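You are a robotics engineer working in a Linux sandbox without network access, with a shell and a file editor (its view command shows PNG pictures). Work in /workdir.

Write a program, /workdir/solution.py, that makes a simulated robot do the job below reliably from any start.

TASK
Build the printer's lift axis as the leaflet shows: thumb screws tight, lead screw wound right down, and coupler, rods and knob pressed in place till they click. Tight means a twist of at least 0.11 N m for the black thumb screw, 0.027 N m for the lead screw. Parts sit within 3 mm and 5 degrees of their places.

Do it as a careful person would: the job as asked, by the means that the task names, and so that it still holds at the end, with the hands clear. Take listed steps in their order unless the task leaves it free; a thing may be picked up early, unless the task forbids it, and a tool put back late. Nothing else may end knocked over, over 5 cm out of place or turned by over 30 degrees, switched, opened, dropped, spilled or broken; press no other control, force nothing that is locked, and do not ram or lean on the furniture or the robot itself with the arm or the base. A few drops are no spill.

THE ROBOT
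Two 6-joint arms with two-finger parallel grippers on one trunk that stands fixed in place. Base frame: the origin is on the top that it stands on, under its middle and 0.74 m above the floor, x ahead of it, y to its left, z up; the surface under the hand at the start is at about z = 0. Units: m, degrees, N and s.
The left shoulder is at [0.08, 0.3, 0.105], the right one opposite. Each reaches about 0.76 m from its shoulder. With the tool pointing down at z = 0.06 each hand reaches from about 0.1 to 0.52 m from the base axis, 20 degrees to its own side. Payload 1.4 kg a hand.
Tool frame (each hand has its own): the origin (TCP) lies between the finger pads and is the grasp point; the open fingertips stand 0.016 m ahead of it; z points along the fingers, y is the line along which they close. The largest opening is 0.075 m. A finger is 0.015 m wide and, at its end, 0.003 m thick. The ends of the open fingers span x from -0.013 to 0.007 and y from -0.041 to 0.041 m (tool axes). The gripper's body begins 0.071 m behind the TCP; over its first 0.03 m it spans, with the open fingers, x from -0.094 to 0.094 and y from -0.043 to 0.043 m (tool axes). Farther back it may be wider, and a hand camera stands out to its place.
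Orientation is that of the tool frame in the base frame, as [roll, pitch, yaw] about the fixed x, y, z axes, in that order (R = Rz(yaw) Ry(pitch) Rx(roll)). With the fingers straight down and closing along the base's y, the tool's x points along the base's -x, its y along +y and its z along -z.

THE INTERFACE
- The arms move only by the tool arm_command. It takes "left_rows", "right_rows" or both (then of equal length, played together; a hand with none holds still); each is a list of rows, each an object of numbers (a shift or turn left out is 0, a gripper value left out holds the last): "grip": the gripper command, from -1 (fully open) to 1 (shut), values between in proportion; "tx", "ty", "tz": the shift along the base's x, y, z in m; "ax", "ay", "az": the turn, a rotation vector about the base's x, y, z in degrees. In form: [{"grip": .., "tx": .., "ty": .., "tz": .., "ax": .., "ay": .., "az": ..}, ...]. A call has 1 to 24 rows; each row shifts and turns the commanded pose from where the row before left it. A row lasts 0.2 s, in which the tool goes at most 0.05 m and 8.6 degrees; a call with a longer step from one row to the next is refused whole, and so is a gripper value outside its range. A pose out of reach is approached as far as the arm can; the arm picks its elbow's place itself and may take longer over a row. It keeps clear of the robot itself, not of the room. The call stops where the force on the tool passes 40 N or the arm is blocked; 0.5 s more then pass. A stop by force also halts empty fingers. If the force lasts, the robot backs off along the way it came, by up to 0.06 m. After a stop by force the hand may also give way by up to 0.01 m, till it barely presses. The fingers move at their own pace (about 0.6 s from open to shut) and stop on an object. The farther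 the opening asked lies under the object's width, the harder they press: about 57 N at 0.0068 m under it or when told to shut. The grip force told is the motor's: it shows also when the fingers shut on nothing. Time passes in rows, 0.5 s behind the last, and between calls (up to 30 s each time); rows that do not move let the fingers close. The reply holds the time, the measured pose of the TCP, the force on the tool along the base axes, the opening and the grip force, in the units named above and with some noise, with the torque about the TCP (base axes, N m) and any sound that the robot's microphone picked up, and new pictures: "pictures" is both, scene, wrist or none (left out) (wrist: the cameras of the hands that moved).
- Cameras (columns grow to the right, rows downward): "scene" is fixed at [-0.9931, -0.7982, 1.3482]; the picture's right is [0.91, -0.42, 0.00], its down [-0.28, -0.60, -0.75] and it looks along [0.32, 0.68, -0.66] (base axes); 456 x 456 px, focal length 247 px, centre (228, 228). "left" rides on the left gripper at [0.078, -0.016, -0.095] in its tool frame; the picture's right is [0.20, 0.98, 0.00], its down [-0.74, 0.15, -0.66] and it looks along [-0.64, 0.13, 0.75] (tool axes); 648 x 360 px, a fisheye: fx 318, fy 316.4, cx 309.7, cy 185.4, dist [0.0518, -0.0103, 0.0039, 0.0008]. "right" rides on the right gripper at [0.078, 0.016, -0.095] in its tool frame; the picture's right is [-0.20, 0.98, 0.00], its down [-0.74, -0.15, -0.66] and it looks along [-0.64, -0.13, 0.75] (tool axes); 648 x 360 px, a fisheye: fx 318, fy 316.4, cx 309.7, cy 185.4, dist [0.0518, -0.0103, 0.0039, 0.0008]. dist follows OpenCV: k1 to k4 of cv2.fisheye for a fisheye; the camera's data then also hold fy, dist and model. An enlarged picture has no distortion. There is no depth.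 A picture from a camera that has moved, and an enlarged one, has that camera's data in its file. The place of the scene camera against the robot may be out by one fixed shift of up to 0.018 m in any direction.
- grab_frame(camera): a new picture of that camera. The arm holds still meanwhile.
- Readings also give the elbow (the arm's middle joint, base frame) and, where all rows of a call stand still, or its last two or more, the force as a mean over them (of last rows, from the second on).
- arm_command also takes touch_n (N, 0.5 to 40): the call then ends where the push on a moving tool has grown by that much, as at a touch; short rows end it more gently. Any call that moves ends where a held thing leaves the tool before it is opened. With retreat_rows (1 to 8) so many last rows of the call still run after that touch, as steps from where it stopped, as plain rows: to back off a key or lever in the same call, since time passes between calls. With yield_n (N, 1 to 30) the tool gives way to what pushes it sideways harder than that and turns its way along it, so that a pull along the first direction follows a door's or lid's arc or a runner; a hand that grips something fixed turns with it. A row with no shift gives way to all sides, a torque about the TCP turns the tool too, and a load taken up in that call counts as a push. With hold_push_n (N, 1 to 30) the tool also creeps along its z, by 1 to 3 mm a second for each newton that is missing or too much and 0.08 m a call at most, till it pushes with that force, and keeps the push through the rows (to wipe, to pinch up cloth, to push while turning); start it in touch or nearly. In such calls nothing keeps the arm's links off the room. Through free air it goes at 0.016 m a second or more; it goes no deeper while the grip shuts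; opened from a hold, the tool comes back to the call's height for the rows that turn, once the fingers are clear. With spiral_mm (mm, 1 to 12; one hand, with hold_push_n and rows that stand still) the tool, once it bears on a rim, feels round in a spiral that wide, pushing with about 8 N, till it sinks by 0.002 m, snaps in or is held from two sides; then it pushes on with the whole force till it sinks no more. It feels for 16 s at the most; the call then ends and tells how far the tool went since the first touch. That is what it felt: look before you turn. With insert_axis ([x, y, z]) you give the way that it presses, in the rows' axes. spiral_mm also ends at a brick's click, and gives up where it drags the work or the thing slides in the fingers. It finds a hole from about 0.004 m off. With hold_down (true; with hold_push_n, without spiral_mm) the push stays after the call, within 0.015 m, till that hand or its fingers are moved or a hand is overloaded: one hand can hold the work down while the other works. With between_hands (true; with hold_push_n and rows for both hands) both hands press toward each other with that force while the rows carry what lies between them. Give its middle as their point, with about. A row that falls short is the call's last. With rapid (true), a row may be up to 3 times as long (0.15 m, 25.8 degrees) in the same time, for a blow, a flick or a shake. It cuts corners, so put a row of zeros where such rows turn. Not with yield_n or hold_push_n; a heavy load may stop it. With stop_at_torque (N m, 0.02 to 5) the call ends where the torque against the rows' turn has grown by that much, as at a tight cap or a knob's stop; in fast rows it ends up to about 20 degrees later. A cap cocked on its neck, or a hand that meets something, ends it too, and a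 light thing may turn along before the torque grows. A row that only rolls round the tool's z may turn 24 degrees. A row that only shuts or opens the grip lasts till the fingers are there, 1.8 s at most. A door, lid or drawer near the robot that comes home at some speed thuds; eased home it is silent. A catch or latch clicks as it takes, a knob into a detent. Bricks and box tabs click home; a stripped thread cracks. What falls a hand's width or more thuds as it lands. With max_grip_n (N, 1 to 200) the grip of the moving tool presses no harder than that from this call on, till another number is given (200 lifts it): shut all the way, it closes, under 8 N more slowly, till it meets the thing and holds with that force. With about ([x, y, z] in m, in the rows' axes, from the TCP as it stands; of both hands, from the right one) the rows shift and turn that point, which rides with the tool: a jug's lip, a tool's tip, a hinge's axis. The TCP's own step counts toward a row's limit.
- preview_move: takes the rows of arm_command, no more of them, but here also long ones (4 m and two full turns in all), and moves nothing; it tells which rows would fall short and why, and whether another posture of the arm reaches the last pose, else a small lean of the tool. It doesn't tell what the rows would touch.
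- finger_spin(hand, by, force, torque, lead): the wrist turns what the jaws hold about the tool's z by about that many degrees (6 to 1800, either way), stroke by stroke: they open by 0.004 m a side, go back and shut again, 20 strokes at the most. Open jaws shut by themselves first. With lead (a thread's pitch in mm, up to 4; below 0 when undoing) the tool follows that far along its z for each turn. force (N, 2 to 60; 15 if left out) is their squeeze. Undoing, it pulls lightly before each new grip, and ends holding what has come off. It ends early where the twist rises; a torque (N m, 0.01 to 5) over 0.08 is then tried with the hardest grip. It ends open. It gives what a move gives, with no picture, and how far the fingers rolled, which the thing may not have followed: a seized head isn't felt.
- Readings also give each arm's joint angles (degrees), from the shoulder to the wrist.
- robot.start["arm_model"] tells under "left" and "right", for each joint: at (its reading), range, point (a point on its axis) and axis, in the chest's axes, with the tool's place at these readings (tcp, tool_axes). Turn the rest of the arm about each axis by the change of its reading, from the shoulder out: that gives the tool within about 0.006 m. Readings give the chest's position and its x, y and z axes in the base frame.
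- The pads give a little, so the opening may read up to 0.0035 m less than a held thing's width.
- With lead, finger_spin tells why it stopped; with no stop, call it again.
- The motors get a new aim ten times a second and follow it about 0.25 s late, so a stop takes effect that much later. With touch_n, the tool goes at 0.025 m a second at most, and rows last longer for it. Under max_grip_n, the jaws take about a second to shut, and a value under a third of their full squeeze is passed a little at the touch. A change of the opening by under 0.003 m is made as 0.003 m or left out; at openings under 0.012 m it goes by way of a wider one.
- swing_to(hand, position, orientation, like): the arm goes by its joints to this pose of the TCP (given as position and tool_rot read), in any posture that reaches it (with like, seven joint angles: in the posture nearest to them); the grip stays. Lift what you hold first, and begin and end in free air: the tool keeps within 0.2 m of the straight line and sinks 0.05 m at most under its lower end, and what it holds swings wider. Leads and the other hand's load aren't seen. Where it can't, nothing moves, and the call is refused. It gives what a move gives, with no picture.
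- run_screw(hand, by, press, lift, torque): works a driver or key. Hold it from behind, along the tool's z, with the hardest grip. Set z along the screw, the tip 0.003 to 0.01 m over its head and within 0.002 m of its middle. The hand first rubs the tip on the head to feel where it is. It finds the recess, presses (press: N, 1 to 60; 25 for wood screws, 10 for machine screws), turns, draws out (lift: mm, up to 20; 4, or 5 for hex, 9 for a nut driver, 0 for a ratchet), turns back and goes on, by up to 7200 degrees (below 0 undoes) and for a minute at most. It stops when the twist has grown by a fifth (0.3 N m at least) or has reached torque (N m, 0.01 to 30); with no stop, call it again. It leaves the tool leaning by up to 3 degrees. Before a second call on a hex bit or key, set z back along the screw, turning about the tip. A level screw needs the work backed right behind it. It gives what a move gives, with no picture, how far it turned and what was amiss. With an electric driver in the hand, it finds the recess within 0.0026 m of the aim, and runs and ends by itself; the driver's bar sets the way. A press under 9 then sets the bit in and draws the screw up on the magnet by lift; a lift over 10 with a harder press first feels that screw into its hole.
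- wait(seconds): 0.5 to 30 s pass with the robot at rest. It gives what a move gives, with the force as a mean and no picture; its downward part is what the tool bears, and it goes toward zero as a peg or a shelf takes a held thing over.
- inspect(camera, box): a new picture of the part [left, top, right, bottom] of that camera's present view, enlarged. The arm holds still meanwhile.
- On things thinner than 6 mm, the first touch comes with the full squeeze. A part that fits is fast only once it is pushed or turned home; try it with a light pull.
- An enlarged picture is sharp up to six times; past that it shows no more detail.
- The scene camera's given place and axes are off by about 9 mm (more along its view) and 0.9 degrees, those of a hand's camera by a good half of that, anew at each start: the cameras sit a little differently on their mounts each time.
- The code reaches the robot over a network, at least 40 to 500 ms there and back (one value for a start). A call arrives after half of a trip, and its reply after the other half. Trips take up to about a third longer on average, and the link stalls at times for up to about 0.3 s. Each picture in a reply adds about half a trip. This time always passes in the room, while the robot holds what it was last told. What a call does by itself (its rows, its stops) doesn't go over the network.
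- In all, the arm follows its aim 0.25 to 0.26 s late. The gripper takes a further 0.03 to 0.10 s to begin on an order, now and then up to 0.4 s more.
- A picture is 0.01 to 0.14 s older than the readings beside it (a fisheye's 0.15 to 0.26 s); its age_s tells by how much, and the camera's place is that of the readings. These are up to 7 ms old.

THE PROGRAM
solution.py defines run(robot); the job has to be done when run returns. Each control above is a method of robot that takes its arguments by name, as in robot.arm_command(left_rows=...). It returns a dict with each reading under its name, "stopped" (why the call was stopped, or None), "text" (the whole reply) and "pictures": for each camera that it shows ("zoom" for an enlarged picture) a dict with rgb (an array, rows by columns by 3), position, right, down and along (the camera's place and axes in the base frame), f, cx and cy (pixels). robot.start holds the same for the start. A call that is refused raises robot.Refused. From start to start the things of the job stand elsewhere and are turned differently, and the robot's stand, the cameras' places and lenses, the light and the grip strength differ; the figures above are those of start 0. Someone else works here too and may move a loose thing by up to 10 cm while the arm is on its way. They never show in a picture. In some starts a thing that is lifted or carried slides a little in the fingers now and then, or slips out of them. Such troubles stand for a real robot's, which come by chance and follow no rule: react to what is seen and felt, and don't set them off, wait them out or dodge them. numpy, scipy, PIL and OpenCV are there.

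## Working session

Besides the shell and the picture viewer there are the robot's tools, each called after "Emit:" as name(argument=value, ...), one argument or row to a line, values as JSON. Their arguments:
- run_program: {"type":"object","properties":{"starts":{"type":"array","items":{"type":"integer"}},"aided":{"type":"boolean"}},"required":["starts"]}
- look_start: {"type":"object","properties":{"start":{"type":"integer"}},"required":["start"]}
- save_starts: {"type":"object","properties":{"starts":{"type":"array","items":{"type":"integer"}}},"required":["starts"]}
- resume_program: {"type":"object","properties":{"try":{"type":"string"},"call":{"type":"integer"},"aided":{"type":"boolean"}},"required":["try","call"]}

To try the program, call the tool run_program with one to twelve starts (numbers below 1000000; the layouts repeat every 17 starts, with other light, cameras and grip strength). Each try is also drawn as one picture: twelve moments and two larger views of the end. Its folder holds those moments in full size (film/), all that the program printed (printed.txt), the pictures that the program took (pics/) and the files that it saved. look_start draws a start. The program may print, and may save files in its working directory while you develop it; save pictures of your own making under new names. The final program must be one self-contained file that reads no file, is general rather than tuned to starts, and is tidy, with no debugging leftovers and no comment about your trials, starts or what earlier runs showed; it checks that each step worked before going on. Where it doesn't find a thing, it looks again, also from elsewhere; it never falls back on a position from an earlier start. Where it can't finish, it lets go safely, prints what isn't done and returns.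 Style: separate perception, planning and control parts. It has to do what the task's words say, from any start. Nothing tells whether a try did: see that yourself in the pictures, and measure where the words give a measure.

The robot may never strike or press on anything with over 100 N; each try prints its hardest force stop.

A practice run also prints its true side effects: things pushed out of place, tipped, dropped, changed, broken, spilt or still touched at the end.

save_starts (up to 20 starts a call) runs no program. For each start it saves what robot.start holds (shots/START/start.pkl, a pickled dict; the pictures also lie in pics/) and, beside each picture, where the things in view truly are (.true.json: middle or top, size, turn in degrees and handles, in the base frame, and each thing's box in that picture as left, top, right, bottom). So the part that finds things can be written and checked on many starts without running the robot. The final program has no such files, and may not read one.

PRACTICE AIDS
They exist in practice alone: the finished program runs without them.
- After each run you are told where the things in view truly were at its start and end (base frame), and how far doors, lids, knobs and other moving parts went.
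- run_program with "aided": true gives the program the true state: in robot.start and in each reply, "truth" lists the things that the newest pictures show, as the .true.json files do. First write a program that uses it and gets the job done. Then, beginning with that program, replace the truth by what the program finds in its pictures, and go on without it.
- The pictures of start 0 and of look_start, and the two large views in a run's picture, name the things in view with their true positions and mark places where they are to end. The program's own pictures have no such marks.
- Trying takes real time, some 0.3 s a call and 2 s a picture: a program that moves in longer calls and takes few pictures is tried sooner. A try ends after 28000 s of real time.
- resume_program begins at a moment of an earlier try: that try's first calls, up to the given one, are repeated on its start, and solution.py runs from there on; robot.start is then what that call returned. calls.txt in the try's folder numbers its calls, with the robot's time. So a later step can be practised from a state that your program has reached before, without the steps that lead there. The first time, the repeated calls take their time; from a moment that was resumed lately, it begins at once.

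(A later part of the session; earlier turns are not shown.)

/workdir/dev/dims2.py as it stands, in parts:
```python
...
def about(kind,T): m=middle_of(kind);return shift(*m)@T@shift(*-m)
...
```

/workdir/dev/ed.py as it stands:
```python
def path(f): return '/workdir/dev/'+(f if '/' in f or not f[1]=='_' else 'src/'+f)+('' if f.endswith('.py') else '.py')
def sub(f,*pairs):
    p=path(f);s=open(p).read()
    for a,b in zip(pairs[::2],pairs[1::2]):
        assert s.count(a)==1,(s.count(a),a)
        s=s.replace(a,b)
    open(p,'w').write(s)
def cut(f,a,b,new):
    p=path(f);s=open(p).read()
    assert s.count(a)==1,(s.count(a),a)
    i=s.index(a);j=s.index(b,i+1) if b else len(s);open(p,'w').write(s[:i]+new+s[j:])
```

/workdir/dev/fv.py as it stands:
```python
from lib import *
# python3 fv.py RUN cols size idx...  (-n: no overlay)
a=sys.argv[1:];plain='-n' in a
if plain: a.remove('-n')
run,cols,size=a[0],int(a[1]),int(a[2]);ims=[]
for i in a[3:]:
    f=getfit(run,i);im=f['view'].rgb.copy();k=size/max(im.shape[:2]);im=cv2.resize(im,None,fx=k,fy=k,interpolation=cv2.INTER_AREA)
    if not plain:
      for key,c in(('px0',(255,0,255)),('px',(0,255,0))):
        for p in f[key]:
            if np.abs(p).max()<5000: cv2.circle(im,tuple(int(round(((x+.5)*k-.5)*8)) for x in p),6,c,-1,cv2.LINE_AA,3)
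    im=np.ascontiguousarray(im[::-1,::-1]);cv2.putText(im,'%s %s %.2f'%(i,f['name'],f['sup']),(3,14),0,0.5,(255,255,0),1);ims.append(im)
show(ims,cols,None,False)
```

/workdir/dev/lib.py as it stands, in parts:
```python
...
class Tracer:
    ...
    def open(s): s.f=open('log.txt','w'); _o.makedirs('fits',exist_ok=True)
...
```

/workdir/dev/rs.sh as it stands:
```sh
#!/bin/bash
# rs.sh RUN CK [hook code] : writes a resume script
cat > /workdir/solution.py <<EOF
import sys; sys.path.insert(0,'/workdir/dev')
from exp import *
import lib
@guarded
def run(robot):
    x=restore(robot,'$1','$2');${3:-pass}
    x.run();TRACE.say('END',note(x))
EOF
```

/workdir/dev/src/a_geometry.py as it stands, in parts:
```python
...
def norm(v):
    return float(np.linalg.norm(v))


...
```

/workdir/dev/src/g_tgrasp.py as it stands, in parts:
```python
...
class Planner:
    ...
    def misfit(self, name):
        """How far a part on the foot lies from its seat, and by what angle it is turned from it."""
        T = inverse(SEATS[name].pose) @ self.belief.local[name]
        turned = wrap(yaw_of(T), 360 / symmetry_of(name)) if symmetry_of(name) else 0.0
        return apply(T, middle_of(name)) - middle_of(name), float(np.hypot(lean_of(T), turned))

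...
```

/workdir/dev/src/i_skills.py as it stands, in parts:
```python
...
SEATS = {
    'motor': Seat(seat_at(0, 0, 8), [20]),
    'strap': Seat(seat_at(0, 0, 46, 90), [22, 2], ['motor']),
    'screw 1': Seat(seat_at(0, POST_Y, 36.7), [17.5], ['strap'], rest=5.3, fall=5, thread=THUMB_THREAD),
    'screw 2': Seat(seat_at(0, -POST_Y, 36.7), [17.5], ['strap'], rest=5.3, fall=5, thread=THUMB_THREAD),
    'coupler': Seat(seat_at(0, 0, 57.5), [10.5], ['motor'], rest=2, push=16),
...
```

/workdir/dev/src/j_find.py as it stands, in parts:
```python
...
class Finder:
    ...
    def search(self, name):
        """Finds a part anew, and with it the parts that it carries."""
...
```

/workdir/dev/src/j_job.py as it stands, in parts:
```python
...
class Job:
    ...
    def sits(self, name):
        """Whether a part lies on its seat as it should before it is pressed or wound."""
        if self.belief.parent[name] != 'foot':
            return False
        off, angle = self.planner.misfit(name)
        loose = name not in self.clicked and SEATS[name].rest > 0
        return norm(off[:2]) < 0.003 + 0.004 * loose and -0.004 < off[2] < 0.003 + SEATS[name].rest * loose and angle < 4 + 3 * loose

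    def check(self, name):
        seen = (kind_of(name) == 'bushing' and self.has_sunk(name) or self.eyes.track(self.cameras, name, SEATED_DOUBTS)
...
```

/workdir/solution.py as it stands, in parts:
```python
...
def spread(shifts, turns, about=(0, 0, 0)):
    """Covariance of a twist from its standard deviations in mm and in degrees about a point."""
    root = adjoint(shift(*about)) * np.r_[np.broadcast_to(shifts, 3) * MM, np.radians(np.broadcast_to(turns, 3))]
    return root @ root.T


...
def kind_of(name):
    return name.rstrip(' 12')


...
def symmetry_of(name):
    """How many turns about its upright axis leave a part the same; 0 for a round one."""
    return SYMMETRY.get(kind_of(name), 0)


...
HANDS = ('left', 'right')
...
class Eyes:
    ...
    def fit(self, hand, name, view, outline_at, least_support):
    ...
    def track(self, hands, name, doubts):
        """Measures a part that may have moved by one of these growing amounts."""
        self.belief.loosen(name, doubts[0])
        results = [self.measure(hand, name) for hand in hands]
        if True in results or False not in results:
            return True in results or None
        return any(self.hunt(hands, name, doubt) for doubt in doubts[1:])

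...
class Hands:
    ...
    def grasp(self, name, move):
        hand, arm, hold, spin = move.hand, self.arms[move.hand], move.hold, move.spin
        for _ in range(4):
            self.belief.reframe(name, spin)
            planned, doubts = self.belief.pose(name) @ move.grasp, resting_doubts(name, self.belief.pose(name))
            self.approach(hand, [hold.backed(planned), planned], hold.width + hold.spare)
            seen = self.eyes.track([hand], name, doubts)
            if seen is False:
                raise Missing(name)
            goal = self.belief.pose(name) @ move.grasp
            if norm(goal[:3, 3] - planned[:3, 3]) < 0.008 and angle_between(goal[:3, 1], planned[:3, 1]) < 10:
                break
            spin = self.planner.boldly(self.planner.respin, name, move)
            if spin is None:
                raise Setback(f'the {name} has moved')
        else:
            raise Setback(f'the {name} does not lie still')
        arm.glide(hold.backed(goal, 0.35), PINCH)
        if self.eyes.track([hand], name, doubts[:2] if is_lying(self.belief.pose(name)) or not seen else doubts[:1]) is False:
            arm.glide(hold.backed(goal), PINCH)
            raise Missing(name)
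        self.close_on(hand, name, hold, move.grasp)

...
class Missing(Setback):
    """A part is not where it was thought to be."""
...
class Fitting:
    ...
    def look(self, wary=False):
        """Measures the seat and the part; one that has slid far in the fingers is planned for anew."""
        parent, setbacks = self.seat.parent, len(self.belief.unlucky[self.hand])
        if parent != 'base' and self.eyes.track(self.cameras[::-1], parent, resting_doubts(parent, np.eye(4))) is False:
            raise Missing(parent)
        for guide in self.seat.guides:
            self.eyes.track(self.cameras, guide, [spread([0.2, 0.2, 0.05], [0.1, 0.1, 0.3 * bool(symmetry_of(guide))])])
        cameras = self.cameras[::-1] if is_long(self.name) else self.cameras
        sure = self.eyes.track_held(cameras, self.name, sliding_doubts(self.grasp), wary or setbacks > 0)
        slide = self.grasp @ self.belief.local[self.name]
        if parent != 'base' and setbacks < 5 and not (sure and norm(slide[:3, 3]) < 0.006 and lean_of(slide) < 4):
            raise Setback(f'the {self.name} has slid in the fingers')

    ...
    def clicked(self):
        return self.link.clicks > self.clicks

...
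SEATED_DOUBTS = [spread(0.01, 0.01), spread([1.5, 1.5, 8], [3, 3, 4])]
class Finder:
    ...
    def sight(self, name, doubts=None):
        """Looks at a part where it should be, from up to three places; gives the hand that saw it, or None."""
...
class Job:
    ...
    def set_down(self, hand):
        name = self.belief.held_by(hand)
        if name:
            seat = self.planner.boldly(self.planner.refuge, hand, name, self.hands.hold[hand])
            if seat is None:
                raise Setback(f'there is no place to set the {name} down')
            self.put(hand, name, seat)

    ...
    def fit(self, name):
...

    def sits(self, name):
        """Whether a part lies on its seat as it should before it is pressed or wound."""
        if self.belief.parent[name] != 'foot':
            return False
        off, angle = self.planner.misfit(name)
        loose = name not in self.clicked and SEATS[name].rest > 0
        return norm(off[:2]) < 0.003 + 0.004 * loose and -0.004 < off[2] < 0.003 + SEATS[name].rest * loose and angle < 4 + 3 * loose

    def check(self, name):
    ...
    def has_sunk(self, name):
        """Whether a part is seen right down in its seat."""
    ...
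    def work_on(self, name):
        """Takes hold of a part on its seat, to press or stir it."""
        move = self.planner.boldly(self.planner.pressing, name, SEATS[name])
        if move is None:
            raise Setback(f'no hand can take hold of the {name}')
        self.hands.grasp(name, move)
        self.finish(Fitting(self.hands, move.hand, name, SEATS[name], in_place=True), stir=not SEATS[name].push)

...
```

```bash
cd /workdir; awk -F'[][ ]' '$2>=225 && $2<640' runs/077_start146/log.txt | grep -v "fit#\|stage\|hunt" | cut -c1-175 | head -90
```

```text
[225 434] MISHAP Setback the screw 1 has slid in the fingers ['fit', 'put', 'lower', 'enter', 'look']
[239 443] held name=screw 1 merits=[0.92 0.88 0.88 0.89 0.88 0.89 0.88] changes=[[0, 0, 0, 0, -1, 0], [0, 0, 0, 1, 0, -1], [0, 0, 0, 0, 0, -1], [0, 0, 0, 0, -1, 0], [0, 0, 0, 
[244 456] enter name=screw 1 attempt=0 push=0.0 past=5.9596 F=[ 0.5 -0.9 -0.1]
[246 459] lowered name=screw 1 height=9.0871 floor=5.3 F=[ 0.5 -1.   2.5] lat=[1.8 4.1]
[250 462] check name=screw 1 seen=True off=[ 0.332  -0.7923  6.9857] angle=0.6783
[250 462] STEP fit the screw 2 cpu 72 rss 507 foot [0.245, -0.085] -101 | strap [1, 0, 0]/0 | screw 1 [3, 7, 8]/2
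[250 462] move name=screw 2 hand=right cost=7.5764 tilt=80.0 pinch=[0.0054 0.     0.0086] relay=[0.232, 0.063, 0.002]
[259 494] gripped name=screw 2 w=0.0032 miss=[0.3 0.2 1.2]
[270 519] lowered name=screw 2 height=-1.1254 floor=0.0 F=[-0.4 -0.4  1.3] lat=[-0.1 -0.2]
[272 522] move name=screw 2 hand=right cost=4.3638 tilt=50.0 pinch=[-0.0015  0.      0.0283] relay=False
[281 538] gripped name=screw 2 w=0.0155 miss=[ 0.3 -0.1 -1. ]
[303 574] enter name=screw 2 attempt=0 push=0.0 past=0.4366 F=[-0.4  0.7  2.8]
[311 576] held name=screw 2 merits=[0.85 0.65 0.82 0.61 0.81 0.81 0.81] changes=[[1, 0, 0, 0, -1, 0], [3, -1, 0, -1, -3, -1], [1, 0, 0, 0, -1, -1], [3, 0, 0, 0, -4, 0], [1, 0,
[315 587] enter name=screw 2 attempt=1 push=0.0 past=0.3734 F=[-0.8  0.1  1.5]
[316 590] enter name=screw 2 attempt=1 push=4.0 past=-1.0521 F=[0.4 0.7 6.6]
[320 596] enter name=screw 2 attempt=2 push=0.0 past=0.2694 F=[2.1 0.6 1.9]
[321 600] enter name=screw 2 attempt=2 push=4.0 past=-0.7668 F=[0.7 0.8 5.8]
[325 606] enter name=screw 2 attempt=3 push=0.0 past=0.374 F=[-0.3 -0.3  2.4]
[326 609] enter name=screw 2 attempt=3 push=4.0 past=-0.5977 F=[-0.6  0.   6.6]
[332 617] enter name=screw 2 attempt=4 push=0.0 past=0.4501 F=[ 0.6 -0.4  2. ]
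[333 620] enter name=screw 2 attempt=4 push=4.0 past=-0.625 F=[0.3 0.9 6.5]
[340 630] enter name=screw 2 attempt=5 push=0.0 past=0.3001 F=[-1.2  0.1  2.2]
[341 633] enter name=screw 2 attempt=5 push=4.0 past=-0.4832 F=[-0.4  0.5  5.4]
[345 639] enter name=screw 2 attempt=6 push=0.0 past=0.1987 F=[ 0.4 -0.4  2.1]
[346 642] enter name=screw 2 attempt=6 push=4.0 past=-1.0114 F=[ 0.1 -0.1  6.1]
[353 652] enter name=screw 2 attempt=7 push=0.0 past=0.3524 F=[0.1 0.2 1.6]
[354 655] enter name=screw 2 attempt=7 push=4.0 past=-0.4928 F=[ 0.3 -0.2  6.1]
[358 661] enter name=screw 2 attempt=8 push=0.0 past=0.2642 F=[-0.4 -0.8  2.9]
[359 664] enter name=screw 2 attempt=8 push=4.0 past=-0.6211 F=[-0.6 -0.2  5.9]
[363 670] enter name=screw 2 attempt=9 push=0.0 past=0.1686 F=[-0.9 -0.2  2.8]
[364 673] enter name=screw 2 attempt=9 push=4.0 past=-0.7854 F=[-0.5  0.6  6.2]
[365 676] MISHAP Setback the screw 2 does not go in ['fit', 'put', 'lower', 'enter']
[378 685] held name=screw 2 merits=[0.9  0.82 0.77 0.82 0.86 0.83 0.85] changes=[[0, 0, 0, 0, -1, 0], [0, 0, 0, 0, 1, 1], [2, 0, 0, 1, 0, 1], [1, 0, 0, 0, -1, 0], [0, 0, 0, 0,
[381 695] enter name=screw 2 attempt=0 push=0.0 past=0.8762 F=[-1.1  1.3  3.9]
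[390 697] held name=screw 2 merits=[0.87 0.85 0.79 0.81 0.83 0.83 0.85] changes=[[0, 0, 0, 0, 2, 0], [0, 0, 0, 0, 1, 0], [-1, 0, 0, 0, 4, 1], [0, 0, 0, 1, 3, 1], [0, 0, 0, 0, 
[393 707] enter name=screw 2 attempt=1 push=0.0 past=0.7718 F=[-0.8 -0.3  2.4]
[394 710] enter name=screw 2 attempt=1 push=4.0 past=-0.0281 F=[-0.2 -1.1  7.5]
[401 719] SETTLE [[0.5, 3.2, 5.1], [-1.0, -0.6, -0.9], [0.5, 0.3, 0.8], [-0.2, 0.8, 0.9], [0.1, -1.3, -0.5], [-0.1, -0.3, -1.3]] dq [ 0.01  0.14  0.15 -0.13  0.08  0.14] q [ 5
[402 722] enter name=screw 2 attempt=2 push=0.0 past=0.5895 F=[-0.4 -0.6  3.9]
[403 724] enter name=screw 2 attempt=2 push=4.0 past=-0.102 F=[-0.9  0.8  7.2]
[409 733] enter name=screw 2 attempt=3 push=0.0 past=0.6586 F=[-1.5 -0.6  1.9]
[410 736] enter name=screw 2 attempt=3 push=4.0 past=-0.2397 F=[ 0.6 -0.1  5.4]
[420 748] enter name=screw 2 attempt=4 push=0.0 past=0.7962 F=[-1.3 -0.1  2.8]
[421 751] enter name=screw 2 attempt=4 push=4.0 past=-0.3383 F=[ 1.3 -0.3  6.2]
[433 767] enter name=screw 2 attempt=5 push=0.0 past=0.9928 F=[-0.6  0.5  3.1]
[434 770] enter name=screw 2 attempt=5 push=4.0 past=0.1151 F=[0.  0.6 6.6]
[438 776] enter name=screw 2 attempt=6 push=0.0 past=0.6479 F=[-0.8  0.4  3. ]
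[439 780] enter name=screw 2 attempt=6 push=4.0 past=-0.3405 F=[-1.6 -2.2  7. ]
[444 787] enter name=screw 2 attempt=7 push=0.0 past=0.923 F=[-1.   0.1  2.4]
[445 790] enter name=screw 2 attempt=7 push=4.0 past=0.0429 F=[0.3 0.6 8.1]
[450 797] enter name=screw 2 attempt=8 push=0.0 past=0.7576 F=[0.  0.3 2.5]
[451 800] enter name=screw 2 attempt=8 push=4.0 past=-0.2807 F=[-0.5 -0.3  6.8]
[456 808] enter name=screw 2 attempt=9 push=0.0 past=0.9565 F=[-0.7 -1.4  1.9]
[457 811] enter name=screw 2 attempt=9 push=4.0 past=0.0008 F=[0.5 0.2 7. ]
[458 813] MISHAP Setback the screw 2 does not go in ['fit', 'put', 'lower', 'enter']
[471 825] held name=screw 2 merits=[0.92 0.88 0.88 0.72 0.88 0.88 0.89] changes=[[0, 0, 0, 0, 0, 0], [2, 0, 0, 0, -1, -1], [0, 0, 0, 0, 2, 1], [4, 0, 0, 0, 0, 1], [0, 1, 0, 0,
[480 843] enter name=screw 2 attempt=0 push=0.0 past=0.5276 F=[-0.4  0.   3.1]
[489 844] held name=screw 2 merits=[0.9  0.85 0.84 0.85 0.86 0.86 0.86] changes=[[0, 0, 0, 0, 0, 0], [0, 0, 0, 0, -1, 0], [1, 0, 0, 0, -1, 1], [0, 0, 0, 0, 0, 0], [0, 0, 0, 0,
[498 862] enter name=screw 2 attempt=1 push=0.0 past=0.6042 F=[-1.  -0.9  3.6]
[499 865] enter name=screw 2 attempt=1 push=4.0 past=-0.2608 F=[ 0.5 -0.6  7.1]
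[505 873] enter name=screw 2 attempt=2 push=0.0 past=0.4546 F=[-0.1 -0.8  2. ]
[506 876] enter name=screw 2 attempt=2 push=4.0 past=-0.1586 F=[0.6 0.  7.6]
[511 884] enter name=screw 2 attempt=3 push=0.0 past=0.4792 F=[-0.4 -0.5  3.1]
[512 887] enter name=screw 2 attempt=3 push=4.0 past=10.6501 F=[-1.  -0.6  3.9]
[514 890] lowered name=screw 2 height=5.2696 floor=5.3 F=[-2.2 -3.2  5.5] lat=[-2.5 -1.7]
[518 893] check name=screw 2 seen=True off=[-0.4125  0.323   5.377 ] angle=0.3506
[518 893] STEP run screw 1 in cpu 103 rss 507 foot [0.245, -0.085] -101 | screw 1 [3, 12, 1]/5 | screw 2 [1, -1, 5]/0
[527 901] MISHAP Missing the screw 1 is not where it was ['tighten', '__enter__', 'look']
[540 922] move name=screw 1 hand=left cost=0.5932 tilt=10.0 pinch=[0.    0.    0.027] relay=False
[546 937] MISHAP Missing the screw 1 is not where it was ['tighten', 'fit', 'fetch', 'take', 'grasp']
[555 953] move name=screw 1 hand=right cost=0.6604 tilt=10.0 pinch=[0.    0.    0.027] relay=False
[564 967] gripped name=screw 1 w=0.0156 miss=[-0.4  0.  -0.5]
[577 978] held name=screw 1 merits=[0.81 0.78 0.78 0.76 0.76 0.75 0.76] changes=[[3, 0, -2, 0, -2, 0], [3, 0, -2, 0, -2, 1], [3, 0, -2, 0, -2, 0], [3, 0, -2, -1, -2, 1], [3, -
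[580 988] enter name=screw 1 attempt=0 push=0.0 past=0.0815 F=[ 1.4 -0.3  6.3]
[589 990] held name=screw 1 merits=[0.86 0.54 0.82 0.82 0.82 0.82 0.81] changes=[[0, 0, 0, 0, 0, 0], [3, -1, -3, 0, 0, 0], [0, 0, 0, 0, 0, 0], [0, 0, 0, 0, 0, 1], [0, 0, 0, 0,
[594 1002] enter name=screw 1 attempt=1 push=0.0 past=0.3833 F=[-0.2  1.1  8.8]
[595 1004] enter name=screw 1 attempt=1 push=4.0 past=0.1114 F=[ 0.5  1.  10.6]
[605 1017] enter name=screw 1 attempt=2 push=0.0 past=0.294 F=[0.3 1.  8.2]
[606 1019] enter name=screw 1 attempt=2 push=4.0 past=0.1412 F=[0.  0.5 9.2]
[612 1027] enter name=screw 1 attempt=3 push=0.0 past=0.0978 F=[0.8 0.7 8. ]
[613 1029] enter name=screw 1 attempt=3 push=4.0 past=-0.03 F=[-0.7  1.  10.2]
[617 1035] enter name=screw 1 attempt=4 push=0.0 past=0.3594 F=[0.1 0.9 6.3]
[618 1037] enter name=screw 1 attempt=4 push=4.0 past=0.2903 F=[-0.3  1.5 10. ]
[622 1043] enter name=screw 1 attempt=5 push=0.0 past=0.2815 F=[0.4 0.9 7.5]
[623 1045] enter name=screw 1 attempt=5 push=4.0 past=0.1319 F=[ 0.9  1.2 11.7]
[632 1057] enter name=screw 1 attempt=6 push=0.0 past=0.6537 F=[0.1 0.5 7.1]
[633 1060] enter name=screw 1 attempt=6 push=4.0 past=0.5102 F=[-0.6  0.2 11.1]
[638 1066] enter name=screw 1 attempt=7 push=0.0 past=0.0427 F=[0.  0.6 6.8]
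[639 1069] enter name=screw 1 attempt=7 push=4.0 past=-0.2069 F=[0.2 0.9 9.6]
```

```bash
cd /workdir; awk -F'[][ ]' '$2>=205 && $2<312' runs/077_start146/log.txt | grep "strap\|stage\|fit#.*screw 1" | cut -c1-150 | awk 'NR<=4 || /strap|stage/ || /^\[2(49|50)/' | head -40;  awk -F'[][ ]' '$2>=640 && $2<720' runs/077_start146/log.txt | grep -v "fit#\|stage\|hunt\|stroke" | cut -c1-175 | head -20
```

```text
[205 400] fit#64 right screw 1 sup 0.92 n 146 surprise 2.2  [-0.2  0.8 -0.4  3.   0.2 -0.6]
[207 402] fit#65 right screw 1 sup 0.93 n 149 surprise 0.5  [-0.   0.4  0.3  0.5  0.  -0.1]
[219 427] fit#68 right strap sup 0.80 n 211 surprise 1.8  [-0.1  0.5  0.  -0.3  0.  -0.2]
[220 427] fit#69 left strap sup 0.81 n 206 surprise 2.6  [-0.   0.1 -0.3 -0.4 -0.1 -0. ]
[234 443] fit#86 right strap sup 0.85 n 118 surprise 0.7  [-0.  -0.1  0.1 -0.   0.1  0. ]
[235 443] fit#87 left strap sup 0.82 n 197 surprise 2.2  [-0.1 -0.1 -0.1 -0.3 -0.1 -0.2]
[245 458] stage lag=1.9586 lat=[0.7 1.7] F=[-1.8  1.2  1. ]
[249 462] fit#102 right screw 1 sup 0.56 n 140 surprise 1.3  [-0.   0.1  2.6 -0.4 -0.2  0. ]
[250 462] fit#103 left screw 1 sup 0.86 n 116 surprise 2.4  [ 0.8 -0.2 -0.8  0.1  0.7  0. ]
[250 462] STEP fit the screw 2 cpu 72 rss 507 foot [0.245, -0.085] -101 | strap [1, 0, 0]/0 | screw 1 [3, 7, 8]/2
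[269 517] stage lag=-1.3345 lat=[-1.  -0.7] F=[-1.3 -2.2  0.1]
[290 560] fit#110 right strap sup 0.17 n 214 surprise 1.3 BAD [-0.8 -0.3 -0.6 -0.1  0.1 -0. ]
[291 560] fit#111 left strap sup 0.23 n 218 surprise 2.9 BAD [ 0.2  0.6 -0.4 -0.1  0.  -0.2]
[306 576] fit#115 right strap sup 0.14 n 205 surprise 1.0 BAD [ 0.7 -0.2  0.  -0.  -0.  -0. ]
[307 576] fit#116 left strap sup 0.22 n 215 surprise 2.8 BAD [ 0.   0.8 -0.3 -0.1  0.1 -0.1]
[643 1075] enter name=screw 1 attempt=8 push=0.0 past=5.6653 F=[ 0.7 -0.4  1. ]
[645 1078] lowered name=screw 1 height=5.3079 floor=5.3 F=[0.3 0.1 4.8] lat=[-0.3 -0.4]
[649 1081] check name=screw 1 seen=True off=[ 0.1703 -0.7339  5.6849] angle=0.3891
```

```bash
cd /workdir/dev; python3 fv.py 077_start146 3 430 86 87 102 103 110 111; awk -F'[][ ]' '$2>=312 && $2<720' ../runs/077_start146/log.txt | grep "strap" | cut -c1-130 | head -30
```

```text
[373 685] fit#132 right strap sup 0.46 n 125 surprise 2.4  [ 1.1 -0.2  0.7  0.2 -0.1 -0.7]
[374 685] fit#133 left strap sup 0.09 n 218 surprise 0.6 BAD [0.2 0.  0.  0.  0.1 0. ]
[385 697] fit#150 right strap sup 0.36 n 168 surprise 3.5 BAD [ 0.2  1.   0.3  0.1 -0.1  0.7]
[386 697] fit#151 left strap sup 0.08 n 215 surprise 0.5 BAD [-0.1 -0.1 -0.   0.   0.1  0.1]
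[466 825] fit#167 right strap sup 0.17 n 203 surprise 1.7 BAD [ 0.5  0.9  0.6 -0.   0.  -0.1]
[467 825] fit#168 left strap sup 0.42 n 230 surprise 2.4 BAD [ 0.6  0.7 -0.3 -0.1 -0.  -0.1]
[484 844] fit#185 right strap sup 0.20 n 197 surprise 1.4 BAD [ 0.4  0.1  0.1 -0.  -0.2  0.2]
[485 844] fit#186 left strap sup 0.24 n 226 surprise 2.5 BAD [ 0.4  0.9 -0.3 -0.1 -0.1 -0.1]
[572 978] fit#234 right strap sup 0.11 n 196 surprise 1.8 BAD [ 0.9 -0.1  0.   0.   0.1 -0.2]
[573 978] fit#235 left strap sup 0.22 n 223 surprise 2.5 BAD [ 0.7  1.1 -0.1 -0.1  0.   0.1]
[584 990] fit#252 right strap sup 0.21 n 162 surprise 2.2 BAD [ 0.1  1.2  0.1 -0.1  0.1 -0.3]
[585 990] fit#253 left strap sup 0.36 n 220 surprise 2.7 BAD [ 0.8  1.2 -0.1 -0.   0.1 -0.3]
```

View /tmp/a.png

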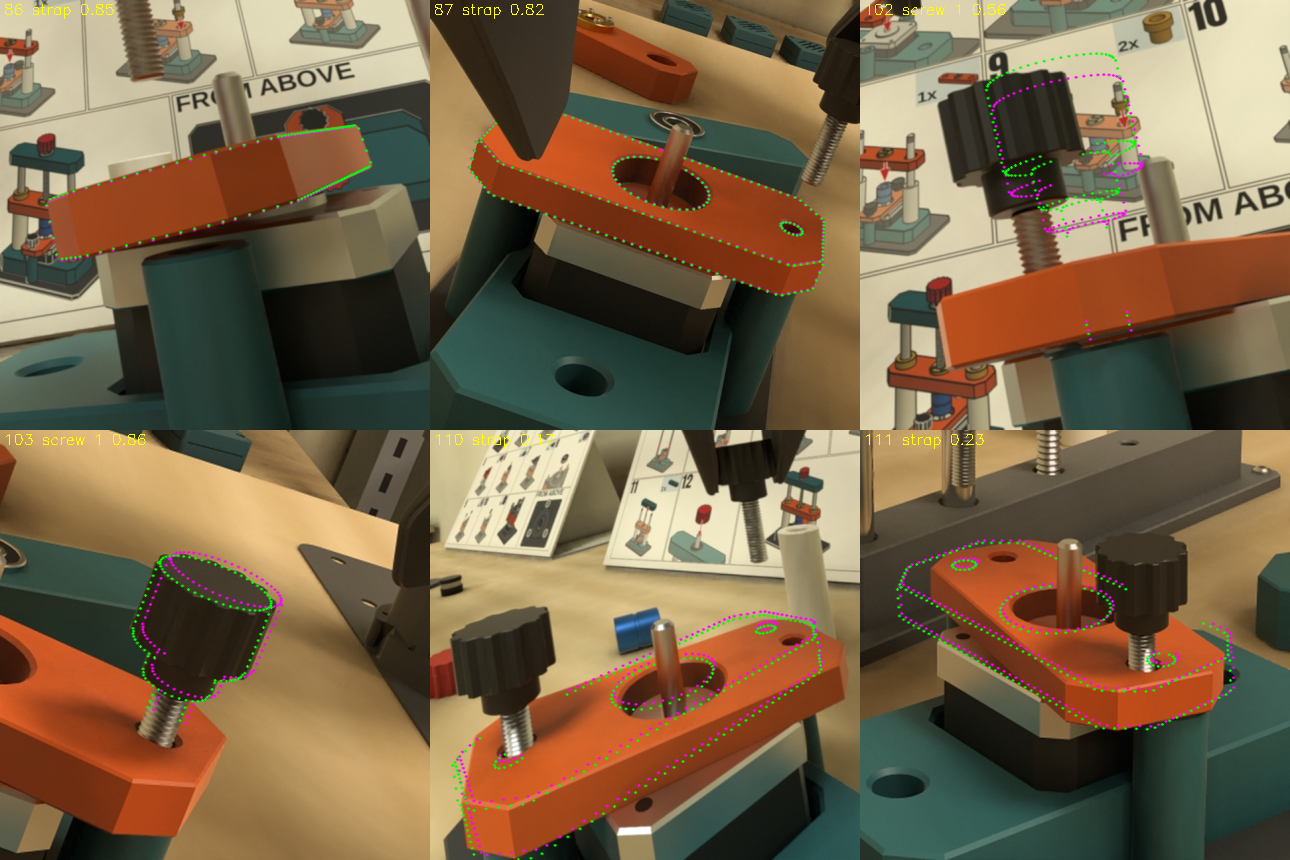

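```bash
cd /workdir/dev; grep -n "SEATED_DOUBTS" src/*.py | cut -c1-170; python3 - <<'E'
import glob,re
import numpy as np
both=0;tot=0;A=[]
for d in sorted(glob.glob('/workdir/runs/07[067]*')):
    try: L=open(d+'/log.txt').read().splitlines()
    except: continue
    step='';F=[]
    for l in L:
        if 'STEP' in l: step=l
        m=re.search(r'check name=strap.*off=\[(.*)\] angle=([\d.]+)',l)
        if m: A.append([*map(float,m[1].split()),float(m[2])])
        if 'fit the screw' in step and re.search(r'fit#\d+ \w+ strap',l): F.append((int(l[1:].split()[0]),float(l.split('sup ')[1].split()[0])))
    lo=[f for f in F if f[1]<0.55]
    if lo: print(d[-12:],len(F),lo[:8])
A=np.array(A);print(len(A),np.percentile(np.abs(A),[50,90,100],axis=0).round(1))
E
```

```text
src/j_find.py:8:SEATED_DOUBTS = [spread(0.01, 0.01), spread([1.5, 1.5, 8], [3, 3, 4])]
src/j_find.py:293:            found = parent and self.sight(name, SEATED_DOUBTS if parent == 'foot' else None)
src/j_job.py:177:        seen = (kind_of(name) == 'bushing' and self.has_sunk(name) or self.eyes.track(self.cameras, name, SEATED_DOUBTS)
src/j_job.py:178:                or self.finder.sight(name, SEATED_DOUBTS))
src/j_job.py:191:        if self.eyes.track(self.cameras, name, SEATED_DOUBTS[:1]):
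076_start153 6 [(417, 0.41)]
077_start146 16 [(290, 0.17), (291, 0.23), (306, 0.14), (307, 0.22), (373, 0.46), (374, 0.09), (385, 0.36), (386, 0.08)]
24 [[0.2 0.3 0.2 0.6]
 [0.5 0.8 0.7 0.9]
 [0.9 2.  1.6 3.6]]
```

```bash
cd /workdir/dev; grep -H "check name=strap" ../runs/07[067]*/log.txt | awk -F'angle=' '$2>1.2' | cut -c9-140; cat > e1.py <<'E'
from ed import *
sub('j_find',"""SEATED_DOUBTS = [spread(0.01, 0.01), spread([1.5, 1.5, 8], [3, 3, 4])]

""","""

def seated_doubts(name):
    \"\"\"By how much a part on the foot may lie off its seat: not at all, a little, and more yet if it can be dragged about.\"\"\"
    return [spread(0.01, 0.01), spread([1.5, 1.5, 8], [3, 3, 4])] + [spread([5, 5, 1.5], [3, 3, 12])] * (name == 'strap')

""","""SEATED_DOUBTS if parent""","""seated_doubts(name) if parent""")
sub('j_job',"""        seen = (kind_of(name) == 'bushing' and self.has_sunk(name) or self.eyes.track(self.cameras, name, SEATED_DOUBTS)
                or self.finder.sight(name, SEATED_DOUBTS))
""","""        if kind_of(name) == 'screw':
            self.check('strap')
        seen = (kind_of(name) == 'bushing' and self.has_sunk(name) or self.eyes.track(self.cameras, name, seated_doubts(name))
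                or self.finder.sight(name, seated_doubts(name)))
""","""SEATED_DOUBTS[:1]""","""seated_doubts(name)[:1]""","""            raise Missing(name)
        if not self.sits(name):
            self.clicked.discard(name)
""","""            raise Missing(name)
        if kind_of(name) == 'screw' and not self.sits('strap'):
            self.straighten_strap()
        if not self.sits(name):
            self.clicked.discard(name)
""","""    def sits(self, name):
""","""    def straighten_strap(self):
        \"\"\"Slides back the strap, which a screw may drag while it lies loose, and looks at the screws that stand in it.\"\"\"
        for hand in HANDS:
            self.set_down(hand)
        if self.belief.parent['strap'] == 'foot':
            self.work_on('strap')
            self.check('strap')
        self.fit('strap')
        for name in ('screw 1', 'screw 2'):
            if self.belief.parent.get(name) == 'foot':
                self.check(name)

    def sits(self, name):
""")
sub('i_skills',"""            self.eyes.track(self.cameras, guide, [spread([0.2, 0.2, 0.05], [0.1, 0.1, 0.3 * bool(symmetry_of(guide))])])
""","""            seen = self.eyes.track(self.cameras, guide, [spread([0.2, 0.2, 0.05], [0.1, 0.1, 0.3 * bool(symmetry_of(guide))])])
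            if seen is False and guide == 'strap' and setbacks < 5:
                raise Missing(guide)
""")
E
python3 e1.py; ls ../runs/077_start146/*.ck | head -8; ./rs.sh 077_start146 0250; sed -i 's/x.run();/x.steps=x.steps[:5];x.run();/' ../solution.py; cat ../solution.py
```

```text
077_start146/log.txt:[201 378] check name=strap seen=True off=[-0.0327 -1.9887  1.6004] angle=3.5652
../runs/077_start146/0000.ck
../runs/077_start146/0099.ck
../runs/077_start146/0135.ck
../runs/077_start146/0137.ck
../runs/077_start146/0163.ck
../runs/077_start146/0201.ck
../runs/077_start146/0250.ck
../runs/077_start146/0518.ck
import sys; sys.path.insert(0,'/workdir/dev')
from exp import *
import lib
@guarded
def run(robot):
    x=restore(robot,'077_start146','0250');pass
    x.steps=x.steps[:5];x.run();TRACE.say('END',note(x))
```

Emit:
resume_program(
  try="077_start146",
  call=250,
  aided=true,
)

```text
start 146: the program ran to its end; ended at 1432 s after 482 calls; force stops 0; side effects: none; picture: runs/078_start146/film.png
truly, at the start (base frame, m): axis foot middle [0.245, -0.085, 0.023], turned -101.0 degrees; stop sleeve middle [0.432, -0.326, 0.03], turned -118.0 degrees; stop sleeve middle [0.365, -0.042, 0.03], turned -116.0 degrees; lift carriage middle [0.262, -0.354, 0.01], turned -31.0 degrees; top block middle [0.224, -0.233, 0.009], turned -163.0 degrees; black thumb screw middle [0.418, -0.24, 0.009], turned -160.0 degrees; guide rod middle [0.362, -0.136, 0.09], turned 90.0 degrees; black thumb screw middle [0.38, -0.375, 0.009], turned -90.0 degrees; guide rod middle [0.362, -0.178, 0.09], turned 90.0 degrees; shaft coupler middle [0.333, 0.055, 0.01], turned -90.0 degrees; lead screw middle [0.362, -0.22, 0.073], turned 90.0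 degrees; jog knob middle [0.258, 0.119, 0.009], turned -17.0 degrees; filament drive wheel middle [0.33, 0.372, 0.009], turned 90.0 degrees; output bearing middle [0.267, 0.372, 0.004], turned 90.0 degrees; gearbox cover middle [0.324, 0.459, 0.007], turned -100.0 degrees; ring gear middle [0.214, 0.476, 0.015], turned -82.0 degrees
truly, at the end (base frame, m): axis foot middle [0.246, -0.086, 0.023], turned -102.0 degrees; lift motor middle [0.246, -0.086, 0.038], turned 168.0 degrees; motor strap middle [0.246, -0.086, 0.05], turned -102.0 degrees; stop sleeve middle [0.432, -0.326, 0.03], turned -118.0 degrees; stop sleeve middle [0.365, -0.042, 0.03], turned -116.0 degrees; lift carriage middle [0.262, -0.354, 0.01], turned -31.0 degrees; top block middle [0.224, -0.233, 0.009], turned -163.0 degrees; black thumb screw middle [0.276, -0.092, 0.053], turned 63.0 degrees; black thumb screw middle [0.215, -0.08, 0.053], turned 31.0 degrees; guide rod middle [0.362, -0.178, 0.09], turned 90.0 degrees; shaft coupler middle [0.246, -0.086, 0.069], turned -66.0 degrees; lead screw middle [0.362, -0.22, 0.073], turned 90.0 degrees; jog knob middle [0.258, 0.119, 0.009], turned -17.0 degrees; ring gear middle [0.214, 0.476, 0.015], turned -82.0 degrees; output bearing middle [0.267, 0.372, 0.004], turned 90.0 degrees; gearbox cover middle [0.324, 0.459, 0.007], turned -100.0 degrees
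The lift axis is built.
```

```bash
cd /workdir; grep -v "fit#\|stage\|stroke" runs/078_start146/log.txt | cut -c1-175 | head -50
```

```text
[250 462] STEP fit the screw 2 cpu 1 rss 127 
[250 462] pressing name=strap hand=right cost=0.3473 tilt=0.0 pinch=[0.     0.     0.0086]
[258 479] hunt name=strap merit=0.7698 change=[ -1.4  -3.2  -0.6   0.1   1.1 -13.1]
[266 494] gripped name=strap w=0.0329 miss=[0.1 0.2 2.5]
[280 516] check name=strap seen=True off=[-0.2584 -0.2554  0.6811] angle=0.5048
[281 516] check name=strap seen=True off=[-0.2767 -0.2312  0.7941] angle=0.5861
[282 516] check name=screw 1 seen=True off=[ 0.0178 -0.8148  6.8347] angle=0.4224
[282 516] move name=screw 2 hand=right cost=7.5827 tilt=80.0 pinch=[0.0054 0.     0.0086] relay=[0.232, 0.063, 0.002]
[290 543] gripped name=screw 2 w=0.0032 miss=[0.5 0.5 0. ]
[299 562] lowered name=screw 2 height=0.5842 floor=0.0 F=[-0.1  0.4  1.8] lat=[0.2 0.3]
[301 565] move name=screw 2 hand=right cost=4.3649 tilt=50.0 pinch=[-0.0015  0.      0.0283] relay=False
[310 581] gripped name=screw 2 w=0.0154 miss=[ 0.3 -0.  -0.8]
[325 602] held name=screw 2 merits=[0.88 0.89 0.86 0.87 0.86 0.85 0.86] changes=[[-3, 0, 0, 0, 5, 0], [-6, 0, 0, 0, 14, -1], [-5, 0, 0, -1, 11, 0], [-5, 0, 0, 0, 11, 0], [-5, 
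[326 608] MISHAP Setback the screw 2 has slid in the fingers ['fit', 'put', 'lower', 'enter', 'look']
[339 618] held name=screw 2 merits=[0.88 0.83 0.85 0.84 0.85 0.85 0.84] changes=[[0, 0, 0, 0, 1, 0], [-1, 0, 0, 0, 2, -1], [0, 0, 0, 0, 1, 1], [0, 0, 0, 0, 2, 0], [0, 0, 0, 0,
[343 629] enter name=screw 2 attempt=0 push=0.0 past=6.2152 F=[-0.9  0.7  0. ]
[345 632] lowered name=screw 2 height=5.5534 floor=5.3 F=[-6.3 -6.6  7.8] lat=[-0.  -0.7]
[349 635] check name=strap seen=True off=[-0.1945  0.0025  0.0748] angle=0.2727
[351 635] check name=screw 2 seen=True off=[-0.088   0.3107  5.2829] angle=0.4217
[351 635] STEP run screw 1 in cpu 23 rss 182 foot [0.246, -0.086] -102 | screw 1 [-1, 1, 5]/0 | screw 2 [0, 0, 5]/0
[454 896]   reply arm_command {'stop_at_torque': 0.15} stopped in row 14 (right hand): the torque grew by the amount asked; the commanded pose is now the measured one []
[460 907] check name=strap seen=True off=[-0.1827  0.0482  0.1746] angle=0.8898
[462 907] check name=screw 1 seen=True off=[-0.3234 -0.396   0.4199] angle=0.3338
[462 907] STEP tighten screw 2 cpu 25 rss 268 foot [0.245, -0.086] -102 | screw 1 [0, 1, -1]/0 | screw 2 [1, 0, 5]/0
[568 1164]   reply arm_command {'stop_at_torque': 0.15} stopped in row 24 (right hand): the torque grew by the amount asked; the commanded pose is now the measured one []
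[579 1188]   reply arm_command {'stop_at_torque': 0.15} stopped in row 11 (right hand): the torque grew by the amount asked; the commanded pose is now the measured one []
[587 1203]   reply arm_command {'stop_at_torque': 0.15} stopped in row 3 (right hand): the torque grew by the amount asked; the commanded pose is now the measured one []
[593 1212] check name=strap seen=True off=[-0.2116 -0.0258  0.0853] angle=0.5036
[595 1212] check name=screw 2 seen=True off=[0.1449 0.2158 0.6527] angle=0.5364
[595 1212] STEP tighten screw 1 cpu 29 rss 268 foot [0.246, -0.086] -102 | screw 1 [-1, 0, 0]/0 | screw 2 [0, 0, 0]/0
[608 1230]   reply arm_command {'stop_at_torque': 0.15} stopped in row 3 (right hand): the torque grew by the amount asked; the commanded pose is now the measured one []
[614 1237]   reply arm_command {'stop_at_torque': 0.15} stopped in row 3 (right hand): the torque grew by the amount asked; the commanded pose is now the measured one []
[623 1246]   reply arm_command {'stop_at_torque': 0.15} stopped in row 2 (right hand): the torque grew by the amount asked; the commanded pose is now the measured one []
[629 1255] check name=strap seen=True off=[-0.1043 -0.0084  0.0053] angle=0.2793
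[631 1255] check name=screw 1 seen=True off=[-0.2474 -0.1908  0.3975] angle=0.2088
[631 1255] STEP fit the coupler cpu 31 rss 271 foot [0.246, -0.086] -102 | screw 1 [-1, 0, 0]/0 | screw 2 [0, 0, 0]/0
[631 1255] move name=coupler hand=left cost=8.3457 tilt=90.0 pinch=[0.    0.    0.015] relay=[0.289, 0.054, 0.01]
[649 1290] SETTLE [[1.6, -0.5, 4.2], [0.9, -0.4, 2.0], [0.8, -1.4, 0.3], [1.3, -0.4, 0.2], [0.6, -1.5, 0.2], [2.3, -1.0, -0.1], [1.0, -1.5, -0.6], [2.5, -0.9, -0.6], [1.5, -1.
[650 1291] gripped name=coupler w=0.018 miss=[ 1.8 -2.4  0.2]
[655 1300] held name=coupler merits=[0.85 0.8  0.81 0.8 ] changes=[[-1, 0, 0, 0, 2, 0], [-1, 0, -1, 0, 2, -1], [-1, 0, -1, 0, 0, 0], [-2, 0, -1, 0, 2, 0]]
[665 1314] lowered name=coupler height=0.5605 floor=0.0 F=[-1.4  1.3  0.4] lat=[ 0.2 -0.2]
[667 1317] move name=coupler hand=right cost=5.977 tilt=44.0 pinch=[0.0014 0.     0.0164] relay=False
[679 1339] gripped name=coupler w=0.0177 miss=[-0.1  0.8  0.9]
[693 1365] enter name=coupler attempt=0 push=0.0 past=5.7672 F=[ 0.2 -0.4  0.5]
[695 1368] lowered name=coupler height=1.1201 floor=2.0 F=[-0.1 -0.4  1.5] lat=[-0.   0.5]
[696 1370] press push=4.0 height=2.9163 F=[-1.   0.9  2. ] lat=[0.3 1. ]
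[697 1372] press push=7.0 height=3.7342 F=[1.2 1.4 4.2] lat=[0.8 1.1]
[698 1374] press push=10.0 height=5.158 F=[-0.8  3.4  6.5] lat=[0.5 1.4]
[699 1376] press push=13.0 height=6.2333 F=[ 0.1  2.6 11.1] lat=[0.3 2.2]
[700 1378] press push=16.0 height=7.4547 F=[ 0.2  5.3 12.5] lat=[0.2 2.7]
```

```bash
cd /workdir/dev; cat > e1.py <<'E'
from ed import *
sub('j_job',"""        off, angle = self.planner.misfit(name)
        loose = name not in self.clicked and SEATS[name].rest > 0
""","""        off, angle = self.planner.misfit(name)
        if name == 'strap' and len(self.belief.unlucky[HANDS[0]]) < 5:
            return norm(off) < 0.002 and angle < 2.5
        loose = name not in self.clicked and SEATS[name].rest > 0
""")
E
python3 e1.py; grep -n "unlucky" src/*.py | cut -c1-150; grep -n '.\{131,\}' src/*.py | grep -v "TRACE(" | cut -c1-200
```

```text
src/e_belief.py:20:        self.unlucky, self.trodden = {hand: [] for hand in HANDS}, {hand: [] for hand in HANDS}
src/g_plan.py:131:        away = np.linalg.norm((q[:, None] - np.reshape(self.belief.unlucky[self.hand], (-1, 6))) * JOINT_SWEEP, axis=-1)
src/i_skills.py:37:        self.belief.unlucky[hand].append(q)
src/i_skills.py:268:        if len(self.belief.unlucky[self.hand]) < 5 and self.eyes.slippage(self.name) > 0.008:
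src/i_skills.py:274:        parent, setbacks = self.seat.parent, len(self.belief.unlucky[self.hand])
src/j_job.py:48:        mishap, self.belief.unlucky = None, {hand: [] for hand in HANDS}
src/j_job.py:58:                    self.belief.unlucky[hand].append(self.belief.true_joints(hand))
src/j_job.py:187:        if name == 'strap' and len(self.belief.unlucky[HANDS[0]]) < 5:
src/d_edges.py:89:        return Outline(*(values[keep] for values in (self.points, self.tangents, self.before, self.after, self.outside, self.weight)))
src/f_eyes.py:207:        return [self.measure(hand, name, view, least_support) for hand, view, _ in sorted(views, key=lambda view: view[0] != first)]
src/f_eyes.py:247:            return all(self.remeasure(name, shift(z=-slipped), doubts[1] / 9, [(hand, None, None) for hand in hands], hands[0], 0.4))
src/f_eyes.py:261:        fits = [self.trial(hand, name, view, outline_at, shift(z=-drop), spread([0.3, 0.3, 1.5], [0.2, 1, 0.1], pinch + drop * Z), 0.0)
src/f_eyes.py:295:        view = self.close(hand, apply(spot, np.array(list(itertools.product((-1, 1), (-1, 1), (0, 1)))) * [reach, reach, tallest]))
src/f_eyes.py:338:            guess = shift(z=0.004) @ change @ heart @ frame(change[:3, :3].T @ turn(*tip)[:3, :3] @ change[:3, :3]) @ inverse(heart)
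src/f_eyes.py:351:        self.belief.reframe('stand', ways[int(np.argmax([sum((fit.support - 0.35) * fit.samples for fit in these) for these in fits]))])
src/f_map.py:30:            self.views.append((shot.view, to_camera, np.stack([255 * seen * m for m in (1, *maps.values())], -1).astype(np.uint8)))
src/f_map.py:113:        """How high things may stand on each cell: till a picture shows wood through the room above it; and how high they are hollow."""
src/g_plan.py:120:        close = np.flatnonzero(np.minimum(*(np.linalg.norm(centres[:, 0, :2] - axis, axis=1) for axis in (0, shoulder(self.hand)[:2]))) < 0.26)
src/g_tgrasp.py:146:        cost[alive] += 0.6 * np.exp(-gap / 0.003) + 0.5 * np.exp(-space.slack(q) / 4) + 0.1 * (q[:, 4] / 40) ** 2 + space.ill_luck(q)
src/g_tgrasp.py:327:        on_end = [Seat(pose, parent='base') for pose in self.laid_out(name, [stood_on_end(name)], 0.03) if is_long(name) or name in BARS]
src/g_tgrasp.py:339:                worst = max(worst, min((costs + self.leaving(hand, name, seat, hold_of(name), grasps)[0]).min() for hand in HANDS))
src/g_tgrasp.py:423:        cost += 6 * np.linalg.norm(eye - target, axis=1) + np.linalg.norm((q - self.belief.true_joints(hand)) * JOINT_SWEEP, axis=1)
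src/h_control.py:21:        self.clicks += any(line.startswith('heard') and ('snap' in line or 'click' in line) for line in reply['text'].splitlines())
src/h_control.py:204:            if norm(miss * [1, 1, 0.4]) < within * (1 + 0.1 * attempt) and norm(to_twist(inverse(goal) @ self.pose())[3:]) < 0.015:
src/i_skills.py:35:                    arm.follow([posture], min(0.6 if self.belief.held_by(hand) else 1.0, 2 * share), rest=int(np.array_equal(posture, q)))
src/i_skills.py:62:        """Goes to the first of these tool poses, with the other arm out of the way of them all and empty fingers at some opening."""
src/i_skills.py:91:            if self.take_post(hand, *self.planner.lookouts(hand, target, (0.22, 0.28, 0.35, 0.43), (20, 32, 45, 58), others_postures, along=way)):
src/i_skills.py:104:        if not self.belief.held_by(hand) and self.planner.space(hand, opening=opening).clearance(self.arms[hand].joints())[0] > 0.008:
src/i_skills.py:151:        self.belief.constrain(hand, name, inverse(grasp), np.linalg.inv(carried(grasp, spread([99, 0.25, 99], [0.3, 99, 0.3], PINCH))))
src/i_skills.py:216:    return [carried(grasp, spread([size, 0.15 * size, size], [0.2 * size, turned, 0.2 * size], PINCH)) + spread([0.01, 0.01, down], 0.01)
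src/i_skills.py:230:            self.goal, self.lowest = seat.pose @ turn(Z, yaw - (wrap(yaw, 360 / symmetry_of(name)) if symmetry_of(name) else 0)), 0.0
src/i_skills.py:361:            self.belief.put(self.name, self.seat.parent, pose, doubt if self.seat.parent != 'base' else 4 * resting_doubts(self.name, pose)[0])
src/j_find.py:209:        poses = [pose for pose in self.candidates(table, name, near, 0.4) if 0.008 < norm(apply(pose, heart_of(name)) - near) < 0.2]
src/j_find.py:217:            views = ((0.22, 0.27, 0.33), (42, 54, 66)) if is_long(name) else ((0.15, 0.19, 0.24, 0.3), (22, 32, 42, 54, 70), pose[:3, 2])
src/j_find.py:246:            view = hand and self.eyes.close(hand, apply(stand, list(itertools.product((-0.115, 0.115), (-0.025, 0.025), (0, 0.18)))))
src/j_job.py:190:        return norm(off[:2]) < 0.003 + 0.004 * loose and -0.004 < off[2] < 0.003 + SEATS[name].rest * loose and angle < 4 + 3 * loose
```

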